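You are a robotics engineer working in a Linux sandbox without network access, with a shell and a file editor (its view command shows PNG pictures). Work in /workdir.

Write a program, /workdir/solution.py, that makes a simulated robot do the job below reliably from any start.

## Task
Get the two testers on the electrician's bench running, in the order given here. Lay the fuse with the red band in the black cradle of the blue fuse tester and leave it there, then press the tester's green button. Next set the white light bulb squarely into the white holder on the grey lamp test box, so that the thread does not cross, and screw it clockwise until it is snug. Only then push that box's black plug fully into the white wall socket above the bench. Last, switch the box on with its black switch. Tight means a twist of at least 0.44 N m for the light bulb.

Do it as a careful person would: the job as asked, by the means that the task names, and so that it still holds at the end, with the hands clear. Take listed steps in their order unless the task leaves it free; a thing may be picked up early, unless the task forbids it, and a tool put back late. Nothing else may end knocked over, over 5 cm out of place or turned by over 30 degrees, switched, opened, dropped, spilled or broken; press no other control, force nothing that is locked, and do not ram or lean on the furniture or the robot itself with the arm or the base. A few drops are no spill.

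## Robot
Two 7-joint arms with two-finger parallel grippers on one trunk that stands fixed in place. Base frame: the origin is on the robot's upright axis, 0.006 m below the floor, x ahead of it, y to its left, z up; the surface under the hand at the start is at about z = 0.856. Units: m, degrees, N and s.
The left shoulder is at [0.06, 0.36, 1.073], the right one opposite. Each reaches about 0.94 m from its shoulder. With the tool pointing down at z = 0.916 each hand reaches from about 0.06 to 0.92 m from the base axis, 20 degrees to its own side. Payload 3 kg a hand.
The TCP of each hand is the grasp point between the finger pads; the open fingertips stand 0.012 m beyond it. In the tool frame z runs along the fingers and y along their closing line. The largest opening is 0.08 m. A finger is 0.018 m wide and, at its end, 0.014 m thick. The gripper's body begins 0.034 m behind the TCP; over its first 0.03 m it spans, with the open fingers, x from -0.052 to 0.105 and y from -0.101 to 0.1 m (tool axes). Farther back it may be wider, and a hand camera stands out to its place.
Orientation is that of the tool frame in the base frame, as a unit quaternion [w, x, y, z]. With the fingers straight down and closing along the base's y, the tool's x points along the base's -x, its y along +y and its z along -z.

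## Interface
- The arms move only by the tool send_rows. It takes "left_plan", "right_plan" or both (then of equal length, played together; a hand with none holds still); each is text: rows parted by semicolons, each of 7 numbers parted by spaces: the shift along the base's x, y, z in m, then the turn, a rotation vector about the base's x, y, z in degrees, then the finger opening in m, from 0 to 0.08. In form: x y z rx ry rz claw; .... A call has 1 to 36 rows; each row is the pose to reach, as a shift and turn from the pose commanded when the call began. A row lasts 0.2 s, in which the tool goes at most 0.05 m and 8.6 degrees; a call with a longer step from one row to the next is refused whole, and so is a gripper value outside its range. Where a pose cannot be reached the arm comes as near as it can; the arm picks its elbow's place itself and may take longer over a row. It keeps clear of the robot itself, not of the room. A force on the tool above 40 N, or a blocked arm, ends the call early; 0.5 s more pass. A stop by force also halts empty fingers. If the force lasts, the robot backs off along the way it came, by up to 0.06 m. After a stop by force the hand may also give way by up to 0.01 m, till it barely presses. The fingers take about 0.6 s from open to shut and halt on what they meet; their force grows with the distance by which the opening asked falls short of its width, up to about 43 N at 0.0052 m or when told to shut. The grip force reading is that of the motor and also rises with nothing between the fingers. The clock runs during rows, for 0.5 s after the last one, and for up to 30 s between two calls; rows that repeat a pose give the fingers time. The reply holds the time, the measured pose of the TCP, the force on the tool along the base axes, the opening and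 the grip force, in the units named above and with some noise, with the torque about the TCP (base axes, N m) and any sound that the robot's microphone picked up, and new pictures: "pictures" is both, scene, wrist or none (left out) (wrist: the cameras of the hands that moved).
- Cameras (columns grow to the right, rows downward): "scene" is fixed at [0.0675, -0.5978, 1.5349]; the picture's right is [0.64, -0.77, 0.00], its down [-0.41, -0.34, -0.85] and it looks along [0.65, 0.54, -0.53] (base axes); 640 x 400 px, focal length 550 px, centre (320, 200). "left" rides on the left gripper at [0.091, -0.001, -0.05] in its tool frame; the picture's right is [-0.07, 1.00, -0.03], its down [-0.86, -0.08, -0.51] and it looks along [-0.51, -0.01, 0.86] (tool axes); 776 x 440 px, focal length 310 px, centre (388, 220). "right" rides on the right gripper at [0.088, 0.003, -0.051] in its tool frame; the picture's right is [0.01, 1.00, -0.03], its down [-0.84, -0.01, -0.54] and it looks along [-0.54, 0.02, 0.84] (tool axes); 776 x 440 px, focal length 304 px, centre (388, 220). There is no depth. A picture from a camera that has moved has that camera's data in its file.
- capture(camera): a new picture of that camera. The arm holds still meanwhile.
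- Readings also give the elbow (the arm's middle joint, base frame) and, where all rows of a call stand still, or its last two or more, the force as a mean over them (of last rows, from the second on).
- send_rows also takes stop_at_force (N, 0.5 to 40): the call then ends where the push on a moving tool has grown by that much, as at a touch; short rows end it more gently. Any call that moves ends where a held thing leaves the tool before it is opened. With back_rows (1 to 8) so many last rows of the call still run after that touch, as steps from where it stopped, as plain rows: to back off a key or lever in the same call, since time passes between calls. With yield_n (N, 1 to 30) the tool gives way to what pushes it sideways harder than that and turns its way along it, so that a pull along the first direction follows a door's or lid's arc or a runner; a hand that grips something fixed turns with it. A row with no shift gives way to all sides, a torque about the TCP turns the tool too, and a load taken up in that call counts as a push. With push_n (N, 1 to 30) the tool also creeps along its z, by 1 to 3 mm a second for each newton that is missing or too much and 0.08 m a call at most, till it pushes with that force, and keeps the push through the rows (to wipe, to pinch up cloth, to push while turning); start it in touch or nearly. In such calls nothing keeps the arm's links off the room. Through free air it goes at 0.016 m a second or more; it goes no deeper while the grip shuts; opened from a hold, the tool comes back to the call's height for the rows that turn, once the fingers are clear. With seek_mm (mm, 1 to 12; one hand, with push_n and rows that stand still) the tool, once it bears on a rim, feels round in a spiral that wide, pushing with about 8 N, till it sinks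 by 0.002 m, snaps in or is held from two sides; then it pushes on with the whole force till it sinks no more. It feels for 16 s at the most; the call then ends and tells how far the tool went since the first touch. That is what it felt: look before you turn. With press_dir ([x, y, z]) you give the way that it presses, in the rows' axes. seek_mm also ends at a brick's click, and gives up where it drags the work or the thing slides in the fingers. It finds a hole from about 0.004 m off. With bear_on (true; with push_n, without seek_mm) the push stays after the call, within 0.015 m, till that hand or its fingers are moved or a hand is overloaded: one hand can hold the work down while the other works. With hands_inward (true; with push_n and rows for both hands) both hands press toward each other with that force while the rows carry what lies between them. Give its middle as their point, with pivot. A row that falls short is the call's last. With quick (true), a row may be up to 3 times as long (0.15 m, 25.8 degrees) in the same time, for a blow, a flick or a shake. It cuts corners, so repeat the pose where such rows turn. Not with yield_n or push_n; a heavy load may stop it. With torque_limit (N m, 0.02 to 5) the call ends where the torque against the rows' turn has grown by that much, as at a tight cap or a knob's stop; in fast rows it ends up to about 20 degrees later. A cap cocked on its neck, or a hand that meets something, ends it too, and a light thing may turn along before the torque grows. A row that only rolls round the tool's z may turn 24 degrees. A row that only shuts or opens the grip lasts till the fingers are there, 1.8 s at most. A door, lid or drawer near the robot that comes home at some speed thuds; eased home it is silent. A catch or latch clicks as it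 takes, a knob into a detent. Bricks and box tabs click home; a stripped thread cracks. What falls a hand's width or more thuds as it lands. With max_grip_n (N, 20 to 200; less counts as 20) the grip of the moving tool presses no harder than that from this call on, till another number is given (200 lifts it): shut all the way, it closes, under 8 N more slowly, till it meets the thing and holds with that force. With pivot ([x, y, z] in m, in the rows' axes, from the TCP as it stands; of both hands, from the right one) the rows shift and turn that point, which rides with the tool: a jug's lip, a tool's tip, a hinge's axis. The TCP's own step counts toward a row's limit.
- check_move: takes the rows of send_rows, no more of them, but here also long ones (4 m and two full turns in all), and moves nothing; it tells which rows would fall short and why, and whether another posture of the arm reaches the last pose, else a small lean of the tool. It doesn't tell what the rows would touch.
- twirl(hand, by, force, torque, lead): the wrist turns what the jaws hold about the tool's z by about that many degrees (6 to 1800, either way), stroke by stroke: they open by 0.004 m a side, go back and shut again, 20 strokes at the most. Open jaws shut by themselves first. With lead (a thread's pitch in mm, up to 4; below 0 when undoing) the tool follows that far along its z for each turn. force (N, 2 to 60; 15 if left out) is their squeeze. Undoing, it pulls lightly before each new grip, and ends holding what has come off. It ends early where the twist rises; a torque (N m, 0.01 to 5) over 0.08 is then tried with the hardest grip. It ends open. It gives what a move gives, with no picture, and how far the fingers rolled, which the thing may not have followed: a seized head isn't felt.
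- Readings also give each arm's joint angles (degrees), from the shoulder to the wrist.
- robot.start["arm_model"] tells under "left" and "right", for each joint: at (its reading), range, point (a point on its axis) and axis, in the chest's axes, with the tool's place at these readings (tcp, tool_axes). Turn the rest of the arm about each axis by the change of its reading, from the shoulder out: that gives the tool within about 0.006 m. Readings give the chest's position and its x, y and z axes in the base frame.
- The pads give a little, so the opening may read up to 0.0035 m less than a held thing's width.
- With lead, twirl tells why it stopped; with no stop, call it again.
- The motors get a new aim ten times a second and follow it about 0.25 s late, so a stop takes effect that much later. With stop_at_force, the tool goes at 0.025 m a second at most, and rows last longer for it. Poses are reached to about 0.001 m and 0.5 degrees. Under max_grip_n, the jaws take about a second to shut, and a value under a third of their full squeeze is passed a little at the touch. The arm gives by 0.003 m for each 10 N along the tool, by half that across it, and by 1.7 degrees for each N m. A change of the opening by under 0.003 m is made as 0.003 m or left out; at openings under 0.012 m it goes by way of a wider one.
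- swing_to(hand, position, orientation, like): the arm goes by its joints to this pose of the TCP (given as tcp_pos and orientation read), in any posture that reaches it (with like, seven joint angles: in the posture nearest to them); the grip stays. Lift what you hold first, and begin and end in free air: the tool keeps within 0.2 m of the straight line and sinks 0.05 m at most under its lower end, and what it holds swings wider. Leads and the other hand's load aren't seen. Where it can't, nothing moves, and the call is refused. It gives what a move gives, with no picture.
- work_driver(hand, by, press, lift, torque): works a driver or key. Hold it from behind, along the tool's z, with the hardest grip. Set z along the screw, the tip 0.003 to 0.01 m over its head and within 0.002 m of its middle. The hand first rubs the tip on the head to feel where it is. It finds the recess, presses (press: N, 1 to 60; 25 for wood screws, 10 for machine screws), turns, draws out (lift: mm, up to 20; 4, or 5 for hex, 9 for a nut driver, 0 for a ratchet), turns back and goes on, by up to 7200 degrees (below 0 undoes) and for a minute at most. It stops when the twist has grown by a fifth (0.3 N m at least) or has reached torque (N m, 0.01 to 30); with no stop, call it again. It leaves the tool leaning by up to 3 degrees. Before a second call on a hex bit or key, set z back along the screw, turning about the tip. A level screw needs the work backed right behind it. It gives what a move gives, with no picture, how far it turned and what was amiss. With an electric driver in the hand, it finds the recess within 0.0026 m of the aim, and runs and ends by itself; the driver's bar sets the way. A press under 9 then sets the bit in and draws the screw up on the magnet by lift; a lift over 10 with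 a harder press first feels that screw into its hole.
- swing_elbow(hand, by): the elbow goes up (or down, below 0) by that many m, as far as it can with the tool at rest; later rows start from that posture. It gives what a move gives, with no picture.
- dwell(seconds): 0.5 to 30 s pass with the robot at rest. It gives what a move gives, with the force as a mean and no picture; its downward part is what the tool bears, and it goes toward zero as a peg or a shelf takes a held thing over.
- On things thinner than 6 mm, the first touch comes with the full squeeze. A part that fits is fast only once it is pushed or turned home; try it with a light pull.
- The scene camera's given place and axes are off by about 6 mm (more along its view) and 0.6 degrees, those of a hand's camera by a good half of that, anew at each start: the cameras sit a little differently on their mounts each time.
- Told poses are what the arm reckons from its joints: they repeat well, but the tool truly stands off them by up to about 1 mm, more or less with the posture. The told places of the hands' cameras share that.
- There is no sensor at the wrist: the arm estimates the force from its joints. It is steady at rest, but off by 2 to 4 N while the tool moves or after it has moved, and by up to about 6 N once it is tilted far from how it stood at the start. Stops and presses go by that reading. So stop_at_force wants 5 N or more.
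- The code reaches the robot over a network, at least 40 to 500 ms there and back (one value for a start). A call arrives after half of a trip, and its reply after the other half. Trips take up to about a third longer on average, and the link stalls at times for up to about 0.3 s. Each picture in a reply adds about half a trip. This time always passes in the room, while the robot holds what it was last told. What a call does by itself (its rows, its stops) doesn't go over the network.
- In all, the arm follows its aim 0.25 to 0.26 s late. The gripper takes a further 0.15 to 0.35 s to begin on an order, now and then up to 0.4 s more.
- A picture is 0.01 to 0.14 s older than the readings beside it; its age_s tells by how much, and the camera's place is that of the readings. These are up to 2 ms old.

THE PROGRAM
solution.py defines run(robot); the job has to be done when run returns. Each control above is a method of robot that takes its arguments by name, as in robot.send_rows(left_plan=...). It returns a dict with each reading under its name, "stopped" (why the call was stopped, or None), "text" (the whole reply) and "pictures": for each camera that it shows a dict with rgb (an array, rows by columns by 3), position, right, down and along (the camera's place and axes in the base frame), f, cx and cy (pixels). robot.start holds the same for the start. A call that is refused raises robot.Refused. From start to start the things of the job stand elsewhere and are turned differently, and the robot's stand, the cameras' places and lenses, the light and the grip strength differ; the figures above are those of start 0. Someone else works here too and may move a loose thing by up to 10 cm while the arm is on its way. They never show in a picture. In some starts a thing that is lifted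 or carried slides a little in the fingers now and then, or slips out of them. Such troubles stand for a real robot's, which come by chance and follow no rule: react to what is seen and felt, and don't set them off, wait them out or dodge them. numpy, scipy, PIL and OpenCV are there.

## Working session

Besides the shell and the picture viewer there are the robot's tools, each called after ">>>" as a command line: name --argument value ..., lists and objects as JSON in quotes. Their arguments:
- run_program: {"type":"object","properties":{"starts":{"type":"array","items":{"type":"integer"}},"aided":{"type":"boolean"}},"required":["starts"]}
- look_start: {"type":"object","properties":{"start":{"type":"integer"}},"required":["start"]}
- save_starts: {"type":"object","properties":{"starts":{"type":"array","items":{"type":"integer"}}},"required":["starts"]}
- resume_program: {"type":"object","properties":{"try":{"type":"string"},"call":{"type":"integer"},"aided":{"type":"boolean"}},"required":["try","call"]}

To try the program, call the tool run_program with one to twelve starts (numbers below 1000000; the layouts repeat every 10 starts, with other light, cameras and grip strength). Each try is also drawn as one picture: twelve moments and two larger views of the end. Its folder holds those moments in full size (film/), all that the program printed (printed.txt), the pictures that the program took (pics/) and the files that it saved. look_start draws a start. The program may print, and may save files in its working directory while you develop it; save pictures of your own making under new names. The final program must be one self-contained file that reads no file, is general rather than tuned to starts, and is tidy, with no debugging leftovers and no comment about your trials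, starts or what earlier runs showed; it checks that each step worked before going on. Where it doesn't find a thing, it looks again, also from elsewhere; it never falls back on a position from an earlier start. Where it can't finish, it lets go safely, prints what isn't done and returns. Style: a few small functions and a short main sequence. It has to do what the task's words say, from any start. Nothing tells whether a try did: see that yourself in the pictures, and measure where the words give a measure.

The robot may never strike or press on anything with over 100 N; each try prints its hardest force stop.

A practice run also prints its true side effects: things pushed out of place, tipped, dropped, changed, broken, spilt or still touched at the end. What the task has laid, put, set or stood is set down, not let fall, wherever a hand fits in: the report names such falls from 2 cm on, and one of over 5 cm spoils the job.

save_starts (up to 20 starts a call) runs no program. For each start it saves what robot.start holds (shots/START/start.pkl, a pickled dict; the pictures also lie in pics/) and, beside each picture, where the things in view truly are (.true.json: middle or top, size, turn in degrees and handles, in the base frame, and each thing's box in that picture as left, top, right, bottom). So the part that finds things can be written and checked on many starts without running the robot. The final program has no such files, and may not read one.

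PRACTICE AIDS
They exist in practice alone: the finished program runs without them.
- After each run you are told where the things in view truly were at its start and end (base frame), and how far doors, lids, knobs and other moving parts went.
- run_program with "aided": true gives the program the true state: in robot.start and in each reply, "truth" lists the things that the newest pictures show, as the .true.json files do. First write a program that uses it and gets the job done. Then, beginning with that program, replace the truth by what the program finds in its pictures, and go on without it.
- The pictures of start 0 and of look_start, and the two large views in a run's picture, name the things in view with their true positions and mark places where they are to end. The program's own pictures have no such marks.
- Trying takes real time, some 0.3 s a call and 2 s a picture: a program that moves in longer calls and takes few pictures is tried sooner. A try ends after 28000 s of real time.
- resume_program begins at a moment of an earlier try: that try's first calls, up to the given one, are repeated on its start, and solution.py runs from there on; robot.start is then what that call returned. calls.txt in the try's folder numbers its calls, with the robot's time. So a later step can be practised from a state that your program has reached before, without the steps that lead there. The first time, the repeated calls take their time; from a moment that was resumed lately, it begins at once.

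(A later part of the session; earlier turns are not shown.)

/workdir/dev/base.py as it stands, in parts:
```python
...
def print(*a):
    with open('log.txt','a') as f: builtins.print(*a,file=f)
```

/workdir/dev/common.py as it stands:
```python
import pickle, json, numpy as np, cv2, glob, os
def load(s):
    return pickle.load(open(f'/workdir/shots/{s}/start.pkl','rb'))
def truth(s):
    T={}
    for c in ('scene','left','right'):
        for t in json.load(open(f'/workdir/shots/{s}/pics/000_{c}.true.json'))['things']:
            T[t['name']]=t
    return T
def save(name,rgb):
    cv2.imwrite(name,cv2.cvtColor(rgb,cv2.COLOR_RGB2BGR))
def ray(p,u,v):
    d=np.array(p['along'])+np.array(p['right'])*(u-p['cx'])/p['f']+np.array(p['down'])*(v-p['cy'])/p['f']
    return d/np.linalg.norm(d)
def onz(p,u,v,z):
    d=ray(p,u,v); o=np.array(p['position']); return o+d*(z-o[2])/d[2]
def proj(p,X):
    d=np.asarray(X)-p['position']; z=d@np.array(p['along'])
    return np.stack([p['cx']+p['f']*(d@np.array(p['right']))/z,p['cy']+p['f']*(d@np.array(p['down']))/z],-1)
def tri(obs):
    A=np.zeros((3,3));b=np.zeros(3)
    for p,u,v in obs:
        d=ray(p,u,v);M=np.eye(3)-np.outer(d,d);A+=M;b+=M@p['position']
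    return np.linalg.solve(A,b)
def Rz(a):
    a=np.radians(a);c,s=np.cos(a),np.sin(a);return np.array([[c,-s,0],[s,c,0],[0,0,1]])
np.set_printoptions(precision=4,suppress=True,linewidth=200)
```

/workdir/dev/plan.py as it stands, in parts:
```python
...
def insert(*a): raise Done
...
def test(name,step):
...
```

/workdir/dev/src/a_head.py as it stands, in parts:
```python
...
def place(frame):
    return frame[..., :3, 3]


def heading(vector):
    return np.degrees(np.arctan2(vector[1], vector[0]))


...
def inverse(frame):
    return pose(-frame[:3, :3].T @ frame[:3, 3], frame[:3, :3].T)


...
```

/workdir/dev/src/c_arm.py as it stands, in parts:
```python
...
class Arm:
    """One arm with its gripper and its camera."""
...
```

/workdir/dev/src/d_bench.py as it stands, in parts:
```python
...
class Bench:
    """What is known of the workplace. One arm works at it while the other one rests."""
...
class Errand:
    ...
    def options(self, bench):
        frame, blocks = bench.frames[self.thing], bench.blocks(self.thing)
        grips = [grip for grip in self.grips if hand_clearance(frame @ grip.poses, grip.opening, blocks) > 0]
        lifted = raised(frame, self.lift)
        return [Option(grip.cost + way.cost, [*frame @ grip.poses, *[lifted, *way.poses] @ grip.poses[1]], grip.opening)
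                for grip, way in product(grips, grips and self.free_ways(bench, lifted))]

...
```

```bash
cd /workdir && cat dev/src/e_steps.py; cat dev/mk dev/pp dev/lg dev/sub.py dev/nofuse.py
```

```text
# ---------------------------------------------------------------- the steps

def find_the_bench(bench):
    """Draw both hands back, check their cameras and find the wall socket, from which the room is laid out."""
    def lookout(arm, y):
        return shift(y=y) @ rest_pose(arm) @ turn(*arm.random.uniform(-1, 1, 3) * (0, 5, 12))

    views = []
    for arm in (bench.idle, bench.arm):
        arm.move(lookout(arm, 0))
        arm.calibrate()
    for y in (0.12, -0.12):
        bench.arm.move(lookout(bench.arm, y))
        views.append(bench.arm.look())
    match = SOCKET.fit(views, SOCKET.guesses(views, shift(z=0.856), (0.6, -1), (1.2, 0.2)))
    if not match:
        raise Failed("the wall socket is nowhere to be seen")
    bench.frames[SOCKET], bench.ground = match.frame, raised(match.frame, -0.17)
    bench.ground = raised(bench.locate(SOCKET, 35, 3), -0.17)
    bench.survey(BOX, BULB, PLUG)


def ways_to_cradle(bench, fuse):
    cradle = bench.frames[TESTER] @ CRADLE
    return [Option(10 * height, [raised(fuse, cradle[2, 3] + height - fuse[2, 3]),
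                                 *(raised(cradle @ turn(z=end), up) for up in (height, 0.026, 0.009))])
            for end, height in product((0, 180), (0.03, 0.09))]


def lay_the_fuse(bench):
    def in_cradle():
        fuse = bench.locate(FUSE, beside=(BLUE_FUSE, YELLOW_FUSE))
        return np.all(np.abs(place(inverse(bench.frames[TESTER] @ CRADLE) @ fuse)) < (0.007, 0.011, 0.006))

    arm, errand = bench.use("left"), Errand(FUSE, FUSE_GRIPS, ways_to_cradle, 1)
    bench.locate(TESTER)
    if in_cradle():
        return
    make_way(bench, errand.plan, BULB, BULB_GRIPS, open_places)
    above, = errand.fetch(bench)
    insert(bench, TESTER, raised(above, -0.009), 6, 0.012)
    arm.move(raised(arm.aim, 0.001))
    let_go(bench)
    if not in_cradle():
        raise Failed("the fuse does not lie in the cradle")


def press_the_button(bench):
    if not press(bench, TESTER, UPRIGHT, [0], (10, 20, 32), "click"):
        raise Failed("the button does not click")


def nudges(bench, thing, frame):
    """Frames a little beside the one in which the box stood at first, the nearest first."""
    middle = bench.first_frames.setdefault(thing, frame) @ shift(0.04)
    moves = sorted((move for move in lattice((-1, -1, -1), (1, 1, 1), 0.34) if length(move) < 1.1), key=length)
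    frames = [middle @ shift(0.036 * x, 0.036 * y) @ turn(z=21 * z) @ shift(-0.04) for x, y, z in moves]
    blocks = bench.blocks(thing, "bench")
    return [frame for frame in frames if clearance(swept(thing.surface(), [frame]), blocks) > 0.01]


def plan_plugging(bench):
    bench.frames[BULB] = bench.frames[BOX] @ HOLDER
    Errand(PLUG, PLUG_GRIPS, ways_to_socket, 1).plan(bench)


def plan_round_the_box(bench):
    """Plan to take up the plug, and to work the switch with some room to spare toward the wall."""
    box, ends = bench.frames[BOX], open_places(bench, PLUG, bench.frames[PLUG])
    Errand(PLUG, PLUG_GRIPS + AWKWARD_PLUG_GRIPS, partial(ways_down, ends[:3])).plan(bench)
    for frame in (box, pose(0.008 * bench.ground[:3, 0]) @ box):
        bench.frames.update({BOX: frame, BULB: frame @ HOLDER, PLUG: bench.frames[SOCKET] @ PLUGGED})
        bench.arm.choose(ways_to_switch(frame), bench.blocks(), patience=0)


def free_the_plug(bench):
    bench.locate(PLUG, 10, 3)
    make_way(bench, plan_plugging, PLUG, PLUG_GRIPS + AWKWARD_PLUG_GRIPS, open_places)


def free_the_box(bench):
    bench.locate(BOX)
    make_way(bench, plan_round_the_box, BOX, BOX_GRIPS, nudges)


def make_room_at_the_box(bench):
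    """Before the bulb stands in the way, shift the plug and the box if the hand could not work at them."""
    bench.use("right")
    for step in (free_the_plug, free_the_box, free_the_plug):
        persist(step, bench, 2)


def ways_to_turn(_, bulb):
    return [Option(60 / stroke, [bulb, bulb @ turn(z=-stroke)]) for stroke in (100, 60, 35)]


def ways_to_holder(bench, bulb):
    seats = [stood(bulb, place(bench.frames[BOX] @ HOLDER), more) for more in range(-150, 181, 30)]
    return [Option(length(difference(bulb, seat)[1]) / 90 + way.cost,
                   [raised(bulb, seat[2, 3] + 0.035 - bulb[2, 3]), raised(seat, 0.035), raised(seat, 0.028), *way.poses])
            for seat in seats for way in ways_to_turn(bench, seat)]


def screw(arm, start, end, most):
    """Turn the bulb in strokes from one pose to another till it resists; return by how many degrees."""
    turned, free = 0, True
    while free and turned < most:
        arm.move(start)
        arm.grip(0)
        free = arm.play(line([start, end], degrees=3), torque_limit=0.7)
        turned += length(difference(start, arm.tool)[1])
        arm.grip(0.074)
    return turned


def fit_the_bulb(bench):
    arm, holder, bulb = bench.arm, bench.locate(BOX) @ HOLDER, bench.locate(BULB, 15)
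    if bulb[2, 2] > 0.95:
        bulb = bench.frames[BULB] = pose(place(bulb))
    if length(place(holder - bulb)) < 0.015:
        seat, end = Errand(BULB, BULB_GRIPS, ways_to_turn, 2, lift=0).fetch(bench)
    else:
        seat, end = Errand(BULB, BULB_GRIPS, ways_to_holder, 2).fetch(bench)
        insert(bench, BOX, seat, 6, 0.006)
        bench.screwed = 0
    bench.frames[BULB], arm.load = pose(place(arm.aim @ inverse(arm.load[1]))), None
    start = arm.aim
    end = bench.frames[BULB] @ raised(inverse(seat) @ end, -0.002) @ inverse(bench.frames[BULB]) @ start
    turned = screw(arm, start, end, 720)
    bench.screwed += turned
    if bench.screwed < 120:
        screw(arm, end, start, bench.screwed + 30)
        bench.screwed = 0
        raise Failed("the bulb's thread is crossed")
    withdraw(bench, BULB)
    if turned >= 720:
        raise Failed("the bulb does not get snug")


def ways_to_socket(bench, plug):
    home = bench.frames[SOCKET] @ PLUGGED
    level, ways = home @ shift(z=0.09) @ turn(x=-70), []
    swivel = (heading(level[:, 0]) - heading(plug[:, 0])) % 360
    for (low, high), by in product(ways_up(bench, plug, 0.12) + ways_up(bench, plug, 0.17), (swivel, swivel - 360)):
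        halfway = stood(plug, place(high + level) / 2, by / 2)
        ways.append(Option(abs(by) / 180 + 5 * length(place(high - plug)),
                           [low, high, halfway, level, home @ shift(z=0.035), home @ shift(z=0.005)]))
    return ways


def plug_in(bench):
    def proud():
        return length(place(bench.locate(PLUG, 25, 3) - home))

    home, errand = bench.frames[SOCKET] @ PLUGGED, Errand(PLUG, PLUG_GRIPS, ways_to_socket, 1)
    if proud() > 0.02:
        make_way(bench, plan_plugging, PLUG, PLUG_GRIPS + AWKWARD_PLUG_GRIPS, open_places)
        errand.fetch(bench)
        insert(bench, SOCKET, home, 36, 0.009)
        let_go(bench)
    else:
        press(bench, PLUG, shift(z=0.012), (-20, 20), [38], "snap")
    if proud() > 0.003:
        raise Failed("the plug is not fully in")


def ways_to_switch(box):
    """Ways to pinch the lever and raise it by turning the hand about its pivot."""
    ways = []
    for pitch, roll, twist in product(range(15, 56, 5), (0, 180), (0, -15, 15)):
        pinch = turn(x=25) @ shift(y=-0.025) @ turn(y=twist) @ turn(x=-25) @ lean(90, pitch, roll)
        poses = [pinch @ shift(z=-0.05), *(turn(x=-up) @ pinch for up in range(0, 37, 9))]
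        ways.append(Option(abs(pitch - 40) / 40 + abs(twist) / 10, box @ SWITCH @ poses, 0.03))
    return ways


def switch_on(bench):
    way = bench.begin(ways_to_switch(bench.locate(BOX, 20)))
    bench.arm.feel(way.poses[1], 8)
    bench.arm.grip(0)
    bench.arm.move(*way.poses[2:], step=0.003, degrees=4)
    withdraw(bench)
    bulb = place(bench.frames[BOX] @ HOLDER)
    if not any(view.glows(bulb) for view in bench.look_at(bulb, 0.25, 20, 2, BULB)):
        raise Failed("the bulb does not light")


def persist(step, bench, attempts=5):
    """Try a step till it works; return what went wrong last if it never does."""
    for _ in range(attempts):
        try:
            return step(bench)
        except bench.mishaps as error:
            trouble = error
        with suppress(*bench.mishaps):
            recover(bench)
    return trouble


STEPS = [find_the_bench, lay_the_fuse, press_the_button, make_room_at_the_box, fit_the_bulb, plug_in, switch_on]


def run(robot):
    bench = Bench(robot)
    for number, step in enumerate(STEPS):
        trouble = persist(step, bench)
        if trouble:
            print(f"Not done, as {trouble}:", ", ".join(left.__name__.replace("_", " ") for left in STEPS[number:]))
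            break
    with suppress(*bench.mishaps):
        bench.park()
#!/bin/bash
# usage: dev/mk [extra files]  -> solution.py (with debug hooks);  dev/mk final -> clean
cd /workdir; if [ "$1" = final ]; then cat dev/src/a_* dev/src/b_* dev/src/bb_* dev/src/[c-e]_* > solution.py; else cat dev/src/a_* dev/src/b_* dev/src/bb_* dev/src/[c-e]_* "$@" dev/dbg.py dev/dbg2.py > solution.py; fi; python3 -B -c "import solution"
#!/bin/bash
# usage: dev/pp STEPS cases...   (offline planner on two cores)
s=$1; shift; printf '%s\n' "$@" | timeout ${T:-560} xargs -P2 -n1 python3 /workdir/dev/plan.py $s
#!/bin/bash
# usage: [A=from-pattern] dev/lg RUNPREFIX [grep pattern]
for d in /workdir/runs/$1*; do echo "=== ${d##*/}"; sed -n "/${A:-.}/,\$p" $d/log.txt | grep -E "${2:-^[^.]}" | sed 's/ q \[[^]]*\]//; s/send_rows //; s/  */ /g; s/lamp test //; s/stopped in row.*//; s/stop_at_//; s/head //g; s/ lean /\//g; s/ xz /\//g; s/\[ /[/g; s/ \]/]/g' | cut -c1-${W:-150}; done
def sub(f,a,b):
    import glob
    p,=glob.glob('/workdir/dev/src/'+f+'_*'); s=open(p).read(); assert s.count(a)==1,(f,a,s.count(a)); open(p,'w').write(s.replace(a,b))
def redef(f,name,text):
    """replace a top-level def or a method (text given with its indentation)"""
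    import glob,re
    p,=glob.glob('/workdir/dev/src/'+f+'_*'); s=open(p).read()
    m,=re.finditer(r'^( *)def %s\('%name,s,re.M); ind=len(m.group(1))
    e=re.compile(r'\n+(?= {0,%d}\S)|\n*\Z'%ind).search(s,m.end())
    open(p,'w').write(s[:m.start()]+text.strip('\n')+s[e.start():] if text else s[:m.start()]+s[e.end():])

STEPS=[s for s in STEPS if s not in (lay_the_fuse,press_the_button)]
```

```bash
cd /workdir && cat dev/plan.py dev/why.py dev/dbg.py dev/dbg2.py
```

```text
"""offline planner test: python3 dev/plan.py STEP[,STEP] START|rN ...   (kinematic fake robot, true frames)"""
import sys,time; sys.path.insert(0,'/workdir/dev')
import os; os.environ['OMP_NUM_THREADS']=os.environ['OPENBLAS_NUM_THREADS']='1'
from common import *
for _f in ('a','b','bb','c','d','e'): exec(open(glob.glob('/workdir/dev/src/%s_*'%_f)[0]).read())
def layouts():
    if os.path.exists('/workdir/dev/layouts.pkl'): return pickle.load(open('/workdir/dev/layouts.pkl','rb'))
    out={}
    for d in glob.glob('/workdir/runs/015*'):
        T=pickle.load(open(d+'/log.pkl','rb'))[-1]['truth']; t=T['lamp test box socket']
        G=pose(t['centre'])@turn(z=t['yaw']+90)@shift(-.011,0,-.17); z=G[2,3]; F={}
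        t=T['red fuse']; F['FUSE']=pose(t['centre'])@turn(z=t['yaw'])
        for c in('blue','yellow'): t=T[c+' fuse']; F[c.upper()+'_FUSE']=pose(t['centre'])@turn(z=t['yaw'])
        t=T['fuse cradle']; F['TESTER']=pose(t['top'])@turn(z=t['yaw']+90)@shift(.085,-.046,.008)
        t=T['light bulb']; F['BULB']=shift(*t['centre'][:2],z+.08)
        t=T['lamp test box']; F['BOX']=pose(t['centre'])@turn(z=t['yaw'])@shift(-.04,0,.0475)
        t=T['lamp test box plug']; F['PLUG']=pose(t['centre'])@turn(z=t['yaw'])@shift(z=.0095)
        out[int(d.split('start')[1])%10]={k:inverse(G)@v for k,v in F.items()}
    pickle.dump(out,open('/workdir/dev/layouts.pkl','wb')); return out
LAY=layouts()
def case(name):
    if name[0]!='r':
        t=truth(name)['lamp test box socket']; F=dict(LAY[int(name)%10])
        return pose(t['centre'])@turn(z=t['yaw']+90)@shift(-.011,0,-.17),F
    r=np.random.default_rng(int(name[1:])); u=r.uniform; yaw=u(-7,7)
    G=shift(u(.79,.92)+yaw*.008,u(-.47,-.36)+yaw*.016,u(.84,.865))@turn(z=yaw); F=dict(LAY[r.integers(10)])
    while True:
        B=shift(u(-.21,-.07),u(.03,.33),.095)@turn(z=u(-180,180) if os.environ.get('ANY') else u(-185,15))@shift(-.04); c=apply(B,lattice((-.06,-.07,0),(.14,.07,0)))
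        if c[:,0].max()>.035 or c[:,0].min()<-.315 or c[:,1].max()>.44: continue
        bl=[(B,*MM*np.array(BOX.bulk[0]))]; ex=apply(B,(.14,0,-.064))
        P=shift(u(-.24,-.02) if u()<.5 else u(-.045,-.02),u(-.2,.3),.031)@turn(z=u(-180,180))@turn(x=r.choice([0,0,u(-20,20)]))
        if clearance(balls([place(P)]),bl)<.045 or not .08<length(place(P)-ex)<.32: continue
        U=shift(u(-.3,-.05),u(-.1,.45),.08)
        if clearance(balls([place(U)-(0,0,.03)]),bl)<.06 or length(place(U-P)[:2])<.09: continue
        F.update(BOX=B,PLUG=P,BULB=U); return G,F
class Fake:
    class Refused(Exception): pass
    def __init__(s):
        s.start=load(0); s.r={k:v for k,v in s.start.items() if k!='pictures'}; s.n=0
        s.ch={d:Chain(s.start['arm_model'][d],pose(s.start['chest position'])) for d in('left','right')}; s.cmd={d:s.ch[d].forward([np.radians(s.r[d+'_joint angles'])])[7,0] for d in s.ch}
        for d in s.ch: s.put(d,np.radians(s.r[d+'_joint angles']))
        s.start=dict(s.r)
    def put(s,d,q,stopped=None):
        T=s.ch[d].forward([q])[7,0]; x,y,z,w=Rotation.from_matrix(T[:3,:3]).as_quat(); s.n+=1
        s.r.update({d+'_joint angles':np.degrees(q),d+'_tcp_pos':place(T),d+'_orientation':[w,x,y,z],'stopped':stopped,'heard':'click snap'}); return s.r
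    def swing_to(s,hand,position,orientation,like): s.cmd[hand]=s.ch[hand].forward([np.radians(like)])[7,0]; return s.put(hand,np.radians(like))
    def send_rows(s,**k):
        d='left' if 'left_plan' in k else 'right'; q=np.radians(s.r[d+'_joint angles']); C=s.cmd[d]
        for row in k[d+'_plan'].split(';'):
            v=np.array(row.split(),float); s.cmd[d]=pose(place(C)+v[:3],(turn(*v[3:6])@C)[:3,:3]); (n,),ok=s.ch[d].solve(s.cmd[d],q[None])
            if not ok.all(): say('SHORT')
            else: q=n
        s.r[d+'_gripper_width']=v[6] or s.w
        return s.put(d,q)
class Done(Exception): pass
OUT=[]
def say(*a): OUT.append(' '.join(map(str,a)))
class V:
    def __init__(s,arm): s.camera=arm.tool@pose(CAMERA)
    def glows(s,m): return True
Arm.look=lambda a:V(a)
def _tool(T): return '%.0f/%.0f/%+.1f'%(heading(T[:,2]) if T[2,2]>-.999 else heading(-T[:,0]),angle(T[:3,2],(0,0,-1)),T[2,0])
_choose=Arm.choose
def choose(arm,options,blocks,*a,**k):
    t=time.time(); o,q=_choose(arm,options,blocks,*a,**k)
    if len(o.poses)>1 and not k.get('from_here') and 'patience' not in k: say('[c%.1f %s>%s gap%.0f o%.0f n%d %.0fs]'%(o.cost,_tool(o.poses[1]),_tool(o.poses[-1]),1000*hand_clearance(line([o.poses[0],*o.poses]),o.opening,blocks),1000*o.opening,len(o.poses),time.time()-t)); LAST.append((arm,o,q,blocks))
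    return o,q
Arm.choose=choose; LAST=[]
TRUE={}
def _fit(thing,views,guesses): return Match(100,.9,TRUE[thing])
Thing.fit=_fit; Thing.guesses=lambda *a:[]
Bench.confirm=lambda b,t,v:b.frames[t]
def check_load(arm): return arm.tool@inverse(arm.load[1]),None
def insert(*a): raise Done
_let=let_go
def let_go(bench):
    arm=bench.arm; t=arm.load[0]; F=arm.tool@inverse(arm.load[1]); F[2,3]=bench.ground[2,3]+t.rests[0][0]; arm.move(F@arm.load[1]); TRUE[t]=F; F=inverse(bench.ground)@F; say('put',t.name,place(F)[:2].round(2),'%.0f'%heading(F[:,0])); _let(bench)
def everything(b):
    make_room_at_the_box(b); r=b.arm.robot
    for f,w,t,F in((fit_the_bulb,.057,BULB,TRUE[BOX]@HOLDER),(plug_in,.04,PLUG,TRUE[SOCKET]@PLUGGED)):
        r.w=w
        try: f(b)
        except Done: b.arm.load=None; withdraw(b,t); TRUE[t]=b.frames[t]=F
    r.w=.013; switch_on(b)
def test(name,step):
    G,F=case(name); robot=Fake(); b=Bench(robot); b.ground=G; OUT.clear(); LAST.clear()
    TRUE.update({globals()[k]:G@v for k,v in F.items()}); TRUE[SOCKET]=G@shift(z=.17)
    if step in('plug','switch'): TRUE[BULB]=TRUE[BOX]@HOLDER
    if step=='switch': TRUE[PLUG]=TRUE[SOCKET]@PLUGGED
    r=np.random.default_rng(abs(int(name.lstrip('r'))))
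    if step=='lying': h,t=BULB.rests[1+r.integers(12)]; TRUE[BULB]=raised(pose(place(TRUE[BULB])),h-.08)@t
    if step.startswith('moved'):
        r=np.random.default_rng([int(name.lstrip('r')),int(step[5:])]); step='fuse'; b.frames=dict(TRUE); bl=b.blocks(FUSE,'bench')
        while True:
            M=pose(apply(turn(z=r.uniform(0,360)),(r.uniform(.04,.1),0,0)))@TRUE[FUSE]@turn(z=r.uniform(-40,40))
            if clearance(balls(apply(M,lattice((-.025,-.009,0),(.025,.009,0),.01))),bl)>.008 and (inverse(G)@M)[0,3]>-.56: break
        TRUE[FUSE]=M; M=inverse(G)@M; say('fuse',place(M)[:2].round(3),'%.0f'%heading(M[:,0]))
    b.frames=dict(TRUE); robot.w=dict(fuse=.0155,bulb=.057,lying=.057,plug=.04,switch=.013,button=0,room=.04,all=.04)[step]
    for a in(b.arm,b.idle): a.move(rest_pose(a))
    if step=='button': b.use('left')
    f=dict(fuse=lay_the_fuse,button=press_the_button,bulb=fit_the_bulb,lying=fit_the_bulb,plug=plug_in,switch=switch_on,room=make_room_at_the_box,all=everything)[step]
    def g(b):
        try: f(b)
        except Failed as e: say('FAILED:',e); raise
    t=time.time()
    try: ok=not persist(g,b,int(os.environ.get('A',1)))
    except Done: ok=True
    d=lambda k:'%s(%.2f,%.2f,%.0f)'%(k.lower(),*place(F[k])[:2],heading(F[k][:,0]))
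    print('ok ' if ok else 'BAD',name,step,*(map(d,('BOX','PLUG','BULB')) if not ok or os.environ.get('V') else ()),*OUT,'calls',robot.n,'%.0fs'%(time.time()-t),flush=True); return b
if __name__=='__main__':
    for step in sys.argv[1].split(','):
        for n in sys.argv[2:]: test(n,step)
import sys; sys.path.insert(0,'/workdir/dev')
import plan
from plan import *
from collections import Counter
def names(blocks):
    out=[]
    for f,lo,hi in blocks:
        n=[k for k,c in FURNITURE.items() if np.allclose(c[0],lo)]+[t.name for t in TRUE for c in t.bulk if np.allclose(MM*np.array(c[0]),lo)]
        out.append(n[0] if n else 'robot')
    return out
prev=Arm.choose
def why(arm,options,blocks,*a,**k):
    if not options: print('no options'); raise Done
    if len(options[0].poses)==1:
        try: return prev(arm,options,blocks,*a,**k)
        except Failed: print('look failed'); raise
    N=names(blocks); rows=[]
    for o in options:
        if o.cost>=float(os.environ.get('HI',99)) or o.cost<float(os.environ.get('LO',-9)): continue
        g=np.array([[hand_clearance([p],o.opening,[b]) for b in blocks] for p in o.poses]); i,j=np.unravel_index(g.argmin(),g.shape)
        rows.append((g.min(),i,N[j],o))
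    rows.sort(key=lambda r:-min(r[0],.02)+.002*r[3].cost)
    for g,i,n,o in rows[:int(os.environ.get('N',6))]:
        path=line([o.poses[0],*o.poses]); res=Counter()
        S,ok=arm.chain.solve(o.poses[0],SEED_POSTURES); S=S[ok]; res['start']=len(S); res['end']=int(arm.chain.solve(path[-1],SEED_POSTURES)[1].sum())
        for P in arm.chain.follow(path,S):
            L=arm.chain.limbs(P); c=[clearance(L,[b]) for b in blocks]; res['ok' if min(c)>.005 else N[np.argmin(c)]]+=1
        print('  c%.1f o%.0f'%(o.cost,o.opening*1000),plan._tool(o.poses[1]),plan._tool(o.poses[-1]),'gap %.0f at %d/%d'%(g*1000,i,len(o.poses)),n,'path %.0f'%(1000*hand_clearance(path,o.opening,blocks)),dict(res))
    raise Done
Arm.choose=why
for n in sys.argv[2:]: test(n,sys.argv[1])

# ---- debug hooks (development only)
import pickle, builtins, time
np.set_printoptions(precision=4,suppress=True,linewidth=200)
LOG=[]; TRUTH={}
def log(*a):
    with open('log.txt','a') as f: builtins.print(*a,file=f)
class Spy:
    def __init__(s,robot):
        s.r=robot; s.start=robot.start; s.Refused=robot.Refused; s.n=0; s.last=robot.start; s.tag=''
        s.truth(robot.start)
        if 'arm_model' not in s.start: s.start['arm_model']=pickle.load(open('/workdir/shots/0/start.pkl','rb'))['arm_model']
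        for c,p in robot.start.get('pictures',{}).items(): s.keep(c,p)
    def truth(s,r):
        for t in r.get('truth') or []: TRUTH[t['name']]=t
    def keep(s,c,p):
        e=dict(p); e.update(side=c,tag=f'{s.n} {s.tag}',truth=dict(TRUTH),reply={k:v for k,v in s.last.items() if k not in('pictures','truth','text')}); LOG.append(e)
    def __getattr__(s,name):
        def call(**kw):
            s.n+=1
            try: r=getattr(s.r,name)(**kw)
            except s.Refused as e: log(s.n,name,'REFUSED',e,kw if name!='send_rows' else ''); raise
            s.truth(r)
            if 't' in r: s.last=r
            for c,p in r.get('pictures',{}).items(): s.keep(c,p); log(f'.{s.n} picture {len(LOG)-1}')
            if 't' in r:
                side=kw.get('hand') or ('left' if 'left_plan' in kw else 'right')
                q=np.array(r[side+'_joint angles'])
                lim={k:v for k,v in kw.items() if k not in('left_plan','right_plan','hand','position','orientation','like')}
                log(('!' if r['stopped'] or r.get('heard') else '.')+str(s.n),name,side[0],'t',r['t'],r[side+'_tcp_pos'],'F',r[side+'_contact_force'],'M',r[side+'_moment'],'w',r[side+'_gripper_width'],'q',q.round().astype(int).tolist(),
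                    'dq %.1f'%np.abs(q-kw['like']).max() if 'like' in kw else '',lim or '',r.get('heard',''),(r['stopped'] or '')[:130])
            return r
        return call
_run=run
def run(robot):
    global SPY
    SPY=Spy(robot); t=time.process_time()
    try: _run(SPY)
    finally:
        pickle.dump(LOG,open('log.pkl','wb')); log('cpu',round(time.process_time()-t),'pictures',len(LOG))

# ---- more debug hooks: errors against the truth
def _true(name):
    T=TRUTH
    try:
        if name.endswith(' fuse'): t=T[name]; return np.array(t['centre']),t
        if name=='fuse tester': t=T['fuse cradle']; return apply(pose(t['top'])@turn(z=t['yaw']+90),(.085,-.046,.008)),t
        if name=='bulb': t=T['light bulb']; return np.array(t['centre']),t
        if name=='lamp test box': t=T['lamp test box']; return apply(pose(t['centre'])@turn(z=t['yaw']),(-.04,0,.0475)),t
        if name=='plug': t=T['lamp test box plug']; return np.array(t['centre']),t
        if name=='wall socket': t=T['lamp test box socket']; return apply(pose(t['centre'])@turn(z=t['yaw']+90),(-.011,0,0)),t
    except KeyError: pass
    return None,None
def _err(thing,F):
    p,t=_true(thing.name); c=apply(F,{'bulb':(0,0,-.0265),'plug':(0,0,-.0095)}.get(thing.name,(0,0,0)))
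    s='yaw %.0f tilt %.1f'%(heading(F[:,0]),angle(F[:3,2],(0,0,1)))
    return f'{c.round(3)} {s}' if p is None else f'err {((c-p)*1000).round(1)} {s} (true {t["yaw"]:.0f} {t.get("tilt")})'
FITS=[]; _last=[None]
def _wrap(owner,name,after=None,before=None):
    f=owner[name] if isinstance(owner,dict) else getattr(owner,name)
    def g(*a,**k):
        if before: before(*a,**k)
        r=f(*a,**k)
        if after: after(r,*a,**k)
        return r
    g.__name__=f.__name__; g.__doc__=f.__doc__
    if isinstance(owner,dict): owner[name]=g
    else: setattr(owner,name,g)
_G=globals()
def _m(): m=_last[0]; return 'sup %.2f ev %.0f'%(m.support,m.evidence)
def _note(kind,thing,F,n=1):
    FITS.append((kind,thing.name,F,[(len(LOG)-n+i,_cams[len(LOG)-n+i]) for i in range(n)])); log(f'#{len(FITS)-1} [{SPY.n}]',kind,thing.name,_m(),_err(thing,F))
_cams={}
def _tool(T): return 'head %.0f lean %.0f xz %.1f'%(heading(T[:,2]) if T[2,2]>-.999 else heading(-T[:,0]),angle(T[:3,2],(0,0,-1)),T[2,0])
_wrap(Arm,'picture',lambda v,a:_cams.__setitem__(len(LOG)-1,v.camera))
_wrap(Shape,'fit',lambda r,*a,**k:_last.__setitem__(0,r))
_wrap(_G,'best_of',lambda r,*a:_last.__setitem__(0,r))
_wrap(Arm,'calibrate',lambda r,a:log('# calib',a.side,_m(),(place(a.mount_error)*1000).round(1)))
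_wrap(Thing,'fit',lambda r,t,v,g:_note('fit',t,r.frame,len(v)))
_confirm=Bench.confirm
def _c(b,t,v):
    try: return _confirm(b,t,v)
    finally: _note('confirm',t,_last[0].frame)
Bench.confirm=_c
_grip=[None]
def _held(r,arm):
    t,grip=arm.load[0],_grip[0]
    _note('held',t,_last[0].frame); mv,sp=difference(inverse(grip),inverse(arm.tool)@_last[0].frame); log('#    slide',(mv*1000).round(1),sp.round(1),'w',arm.width)
_wrap(_G,'check_load',_held,lambda arm:_grip.__setitem__(0,arm.load[1]))
_wrap(_G,'screw',lambda r,*a:log('# screwed %.0f'%r))
def _glow(r,v,m):
    l=v.sample(v.project(m+lathe([(0.014,-0.005),(0.014,0.012)]))[None])[0]@LIGHT; l=l[np.isfinite(l)]; log('# glows',r,len(l),'%.2f %.3f'%(l.mean(),l.std()/l.mean()))
_wrap(View,'glows',_glow)
def _chosen(r,arm,options,blocks,*a,**k):
    o=r[0]
    if len(o.poses)>1 and 'patience' not in k: log('# chose of',len(options),'cost %.1f'%o.cost,_tool(o.poses[1]),'->',_tool(o.poses[-1]),'gap %.0f'%(1000*hand_clearance(line([o.poses[0],*o.poses]),o.opening,blocks)),'open %.3f'%o.opening)
_wrap(Arm,'choose',_chosen)
for _n in ('find_the_bench','lay_the_fuse','press_the_button','fit_the_bulb','make_room_at_the_box','set_down','plug_in','switch_on','recover'):
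    if _n in _G: _wrap(_G,_n,before=lambda *a,_n=_n,**k:(log('##',_n,'call',SPY.n,'cpu %.0f'%time.process_time()),setattr(SPY,'tag',_n)))
STEPS=[_G[s.__name__] for s in STEPS]
_quiet=[0]
_wrap(Bench,'allows',lambda r,*a:(_quiet.__setitem__(0,0),log('. allows',r)),lambda *a:_quiet.__setitem__(0,1))
_wrap(Failed,'__init__',before=lambda s,*a:_quiet[0] or log('#! FAILED',*a))
_run2=run
def run(robot):
    try: _run2(robot)
    finally: pickle.dump(FITS,open('fits.pkl','wb'))
```

```bash
cd /workdir && cat > /tmp/t1.py <<'E'
import sys; sys.path.insert(0,'/workdir/dev')
import plan
from plan import *
prev=Bench.allows
def allows(b,p,t,F):
    t0=time.time(); r=prev(b,p,t,F); M=inverse(b.ground)@F
    print(getattr(p,'__name__',p),t.name,place(M)[:2].round(3),'%.0f'%heading(M[:,0]),r,'%.1fs'%(time.time()-t0),flush=True); return r
Bench.allows=allows
test(sys.argv[1],'all')
E
(timeout 150 python3 /tmp/t1.py 8 > /tmp/o8 & timeout 150 python3 /tmp/t1.py 19 > /tmp/o19; wait); wc -l /tmp/o8 /tmp/o19; head -40 /tmp/o8; head -30 /tmp/o19
```

```text
  27 /tmp/o8
  20 /tmp/o19
  47 total
plan_plugging plug [-0.026  0.184] 115 False 0.0s
plan_plugging plug [-0.116 -0.171] 115 True 0.8s
plan_plugging plug [-0.141 -0.171] 115 True 0.8s
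plan_plugging plug [-0.167 -0.171] 115 True 0.8s
plan_plugging plug [-0.09  -0.171] 115 True 0.8s
plan_plugging plug [-0.09  -0.141] 115 True 0.7s
plan_plugging plug [-0.116 -0.141] 115 True 0.8s
plan_plugging plug [-0.141 -0.171] 115 True 0.8s
plan_round_the_box lamp test box [-0.17   0.042] 10 False 7.2s
plan_round_the_box lamp test box [-0.17   0.042] 10 False 7.2s
plan_round_the_box lamp test box [-0.169  0.037] 17 False 7.3s
plan_round_the_box lamp test box [-0.158  0.044] 10 False 7.3s
plan_round_the_box lamp test box [-0.172  0.054] 10 False 7.5s
plan_round_the_box lamp test box [-0.168  0.03 ] 10 False 7.0s
plan_round_the_box lamp test box [-0.182  0.04 ] 10 False 7.1s
plan_round_the_box lamp test box [-0.171  0.047] 3 False 7.4s
plan_round_the_box lamp test box [-0.157  0.039] 17 False 7.3s
plan_round_the_box lamp test box [-0.171  0.049] 17 False 7.4s
plan_round_the_box lamp test box [-0.16   0.056] 10 False 7.6s
plan_round_the_box lamp test box [-0.167  0.026] 17 False 7.0s
plan_round_the_box lamp test box [-0.156  0.032] 10 False 6.9s
plan_round_the_box lamp test box [-0.181  0.035] 17 False 7.1s
plan_round_the_box lamp test box [-0.159  0.049] 3 False 7.5s
plan_round_the_box lamp test box [-0.184  0.052] 10 False 7.5s
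plan_round_the_box lamp test box [-0.173  0.059] 3 False 7.4s
plan_round_the_box lamp test box [-0.18   0.028] 10 False 7.0s
plan_round_the_box lamp test box [-0.169  0.035] 3 False 7.0s
plan_plugging plug [-0.046 -0.121] 155 False 1.4s
plan_plugging plug [-0.141 -0.141] 155 False 8.6s
plan_plugging plug [-0.141 -0.171] 155 False 8.7s
plan_plugging plug [-0.141 -0.2  ] 155 False 8.8s
plan_plugging plug [-0.141 -0.112] 155 False 8.7s
plan_plugging plug [-0.116 -0.171] 155 False 7.2s
plan_plugging plug [-0.116 -0.141] 155 False 8.2s
plan_plugging plug [-0.116 -0.2  ] 155 False 5.7s
plan_plugging plug [-0.167 -0.112] 155 False 8.6s
plan_plugging plug [-0.167 -0.141] 155 False 8.7s
plan_plugging plug [-0.116 -0.112] 155 False 9.3s
plan_plugging plug [-0.167 -0.171] 155 False 8.5s
plan_plugging plug [-0.09  -0.141] 155 False 3.7s
plan_plugging plug [-0.167 -0.2  ] 155 False 7.6s
plan_plugging plug [-0.141 -0.082] 155 False 9.7s
plan_plugging plug [-0.09  -0.171] 155 False 3.6s
plan_plugging plug [-0.09 -0.2 ] 155 False 3.4s
plan_plugging plug [-0.167 -0.082] 155 False 9.5s
plan_plugging plug [-0.141 -0.141] 110 False 9.8s
plan_plugging plug [-0.141 -0.141] -160 False 5.8s
```

```bash
cd /workdir && cat > /tmp/t2.py <<'E'
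import sys; sys.path.insert(0,'/workdir/dev')
import plan
from plan import *
prev=Arm.choose
def ch(arm,options,blocks,*a,**k):
    t0=time.time()
    try: r=prev(arm,options,blocks,*a,**k); ok=True; return r
    except Blocked: ok=False; raise
    finally:
        if 'patience' in k: print('  choose',len(options),len(options[0].poses) if options else 0,ok,'%.1f'%(time.time()-t0),flush=True)
Arm.choose=ch
test(sys.argv[1],'all')
E
timeout 50 python3 /tmp/t2.py 8; N=8 timeout 100 python3 dev/why.py switch 8 18
```

```text
  choose 0 0 False 0.0
  choose 1140 9 True 0.8
  choose 1140 9 True 0.7
  choose 1164 9 True 0.7
  choose 1008 9 True 0.7
  choose 924 9 True 0.6
  choose 1020 9 True 0.7
  choose 1140 9 True 0.7
  choose 14670 7 True 6.5
  choose 54 6 False 0.0
  choose 14670 7 True 6.6
  choose 54 6 False 0.0
  choose 14472 7 True 6.4
  choose 54 6 False 0.0
  choose 14760 7 True 6.5
  choose 54 6 False 0.0
  choose 15264 7 True 6.7
  choose 54 6 False 0.0
  choose 14274 7 True 6.4
  choose 54 6 False 0.0
  c1.6 o30 79/47/+0.7 42/17/+0.1 gap -12 at 4/6 wall socket path -12 {'start': 0, 'end': 43}
  c1.8 o30 81/52/+0.8 55/20/+0.2 gap -13 at 5/6 wall socket path -14 {'start': 0, 'end': 42}
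  c1.5 o30 76/43/-0.6 25/15/-0.1 gap -14 at 5/6 wall socket path -14 {'start': 33, 'end': 35, 'bulb': 30}
  c1.5 o30 76/43/+0.6 25/15/+0.1 gap -14 at 5/6 wall socket path -14 {'start': 44, 'end': 46, 'bulb': 42}
  c0.4 o30 98/55/+0.8 98/19/+0.3 gap -16 at 0/6 back wall path -16 {'start': 0, 'end': 0}
  c0.2 o30 98/50/+0.8 98/14/+0.2 gap -17 at 5/6 wall socket path -17 {'start': 0, 'end': 0}
  c1.6 o30 79/47/-0.7 42/17/-0.1 gap -15 at 1/6 bench path -15 {'start': 0, 'end': 33}
  c1.6 o30 74/38/-0.6 6/15/+0.0 gap -15 at 5/6 plug path -15 {'start': 30, 'end': 34, 'bulb': 30}
ok  8 switch calls 9 1s
  c1.6 o30 79/47/+0.7 42/17/+0.1 gap -12 at 4/6 wall socket path -12 {'start': 43, 'end': 44, 'bulb': 41, 'ok': 2}
  c1.8 o30 81/52/+0.8 55/20/+0.2 gap -13 at 5/6 wall socket path -14 {'start': 42, 'end': 44, 'bulb': 27, 'ok': 15}
  c1.5 o30 76/43/-0.6 25/15/-0.1 gap -14 at 5/6 wall socket path -14 {'start': 33, 'end': 34, 'bulb': 33}
  c1.5 o30 76/43/+0.6 25/15/+0.1 gap -14 at 5/6 wall socket path -14 {'start': 42, 'end': 46, 'bulb': 42}
  c0.4 o30 98/55/+0.8 98/19/+0.3 gap -16 at 0/6 back wall path -16 {'start': 43, 'end': 44, 'ok': 39, 'bulb': 2}
  c0.2 o30 98/50/+0.8 98/14/+0.2 gap -17 at 5/6 wall socket path -17 {'start': 43, 'end': 45, 'ok': 41, 'bulb': 2}
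  c1.6 o30 79/47/-0.7 42/17/-0.1 gap -15 at 1/6 bench path -15 {'start': 32, 'end': 35, 'bulb': 30, 'ok': 2}
  c1.6 o30 74/38/-0.6 6/15/+0.0 gap -15 at 5/6 plug path -15 {'start': 33, 'end': 35, 'bulb': 33}
ok  18 switch calls 9 1s
```

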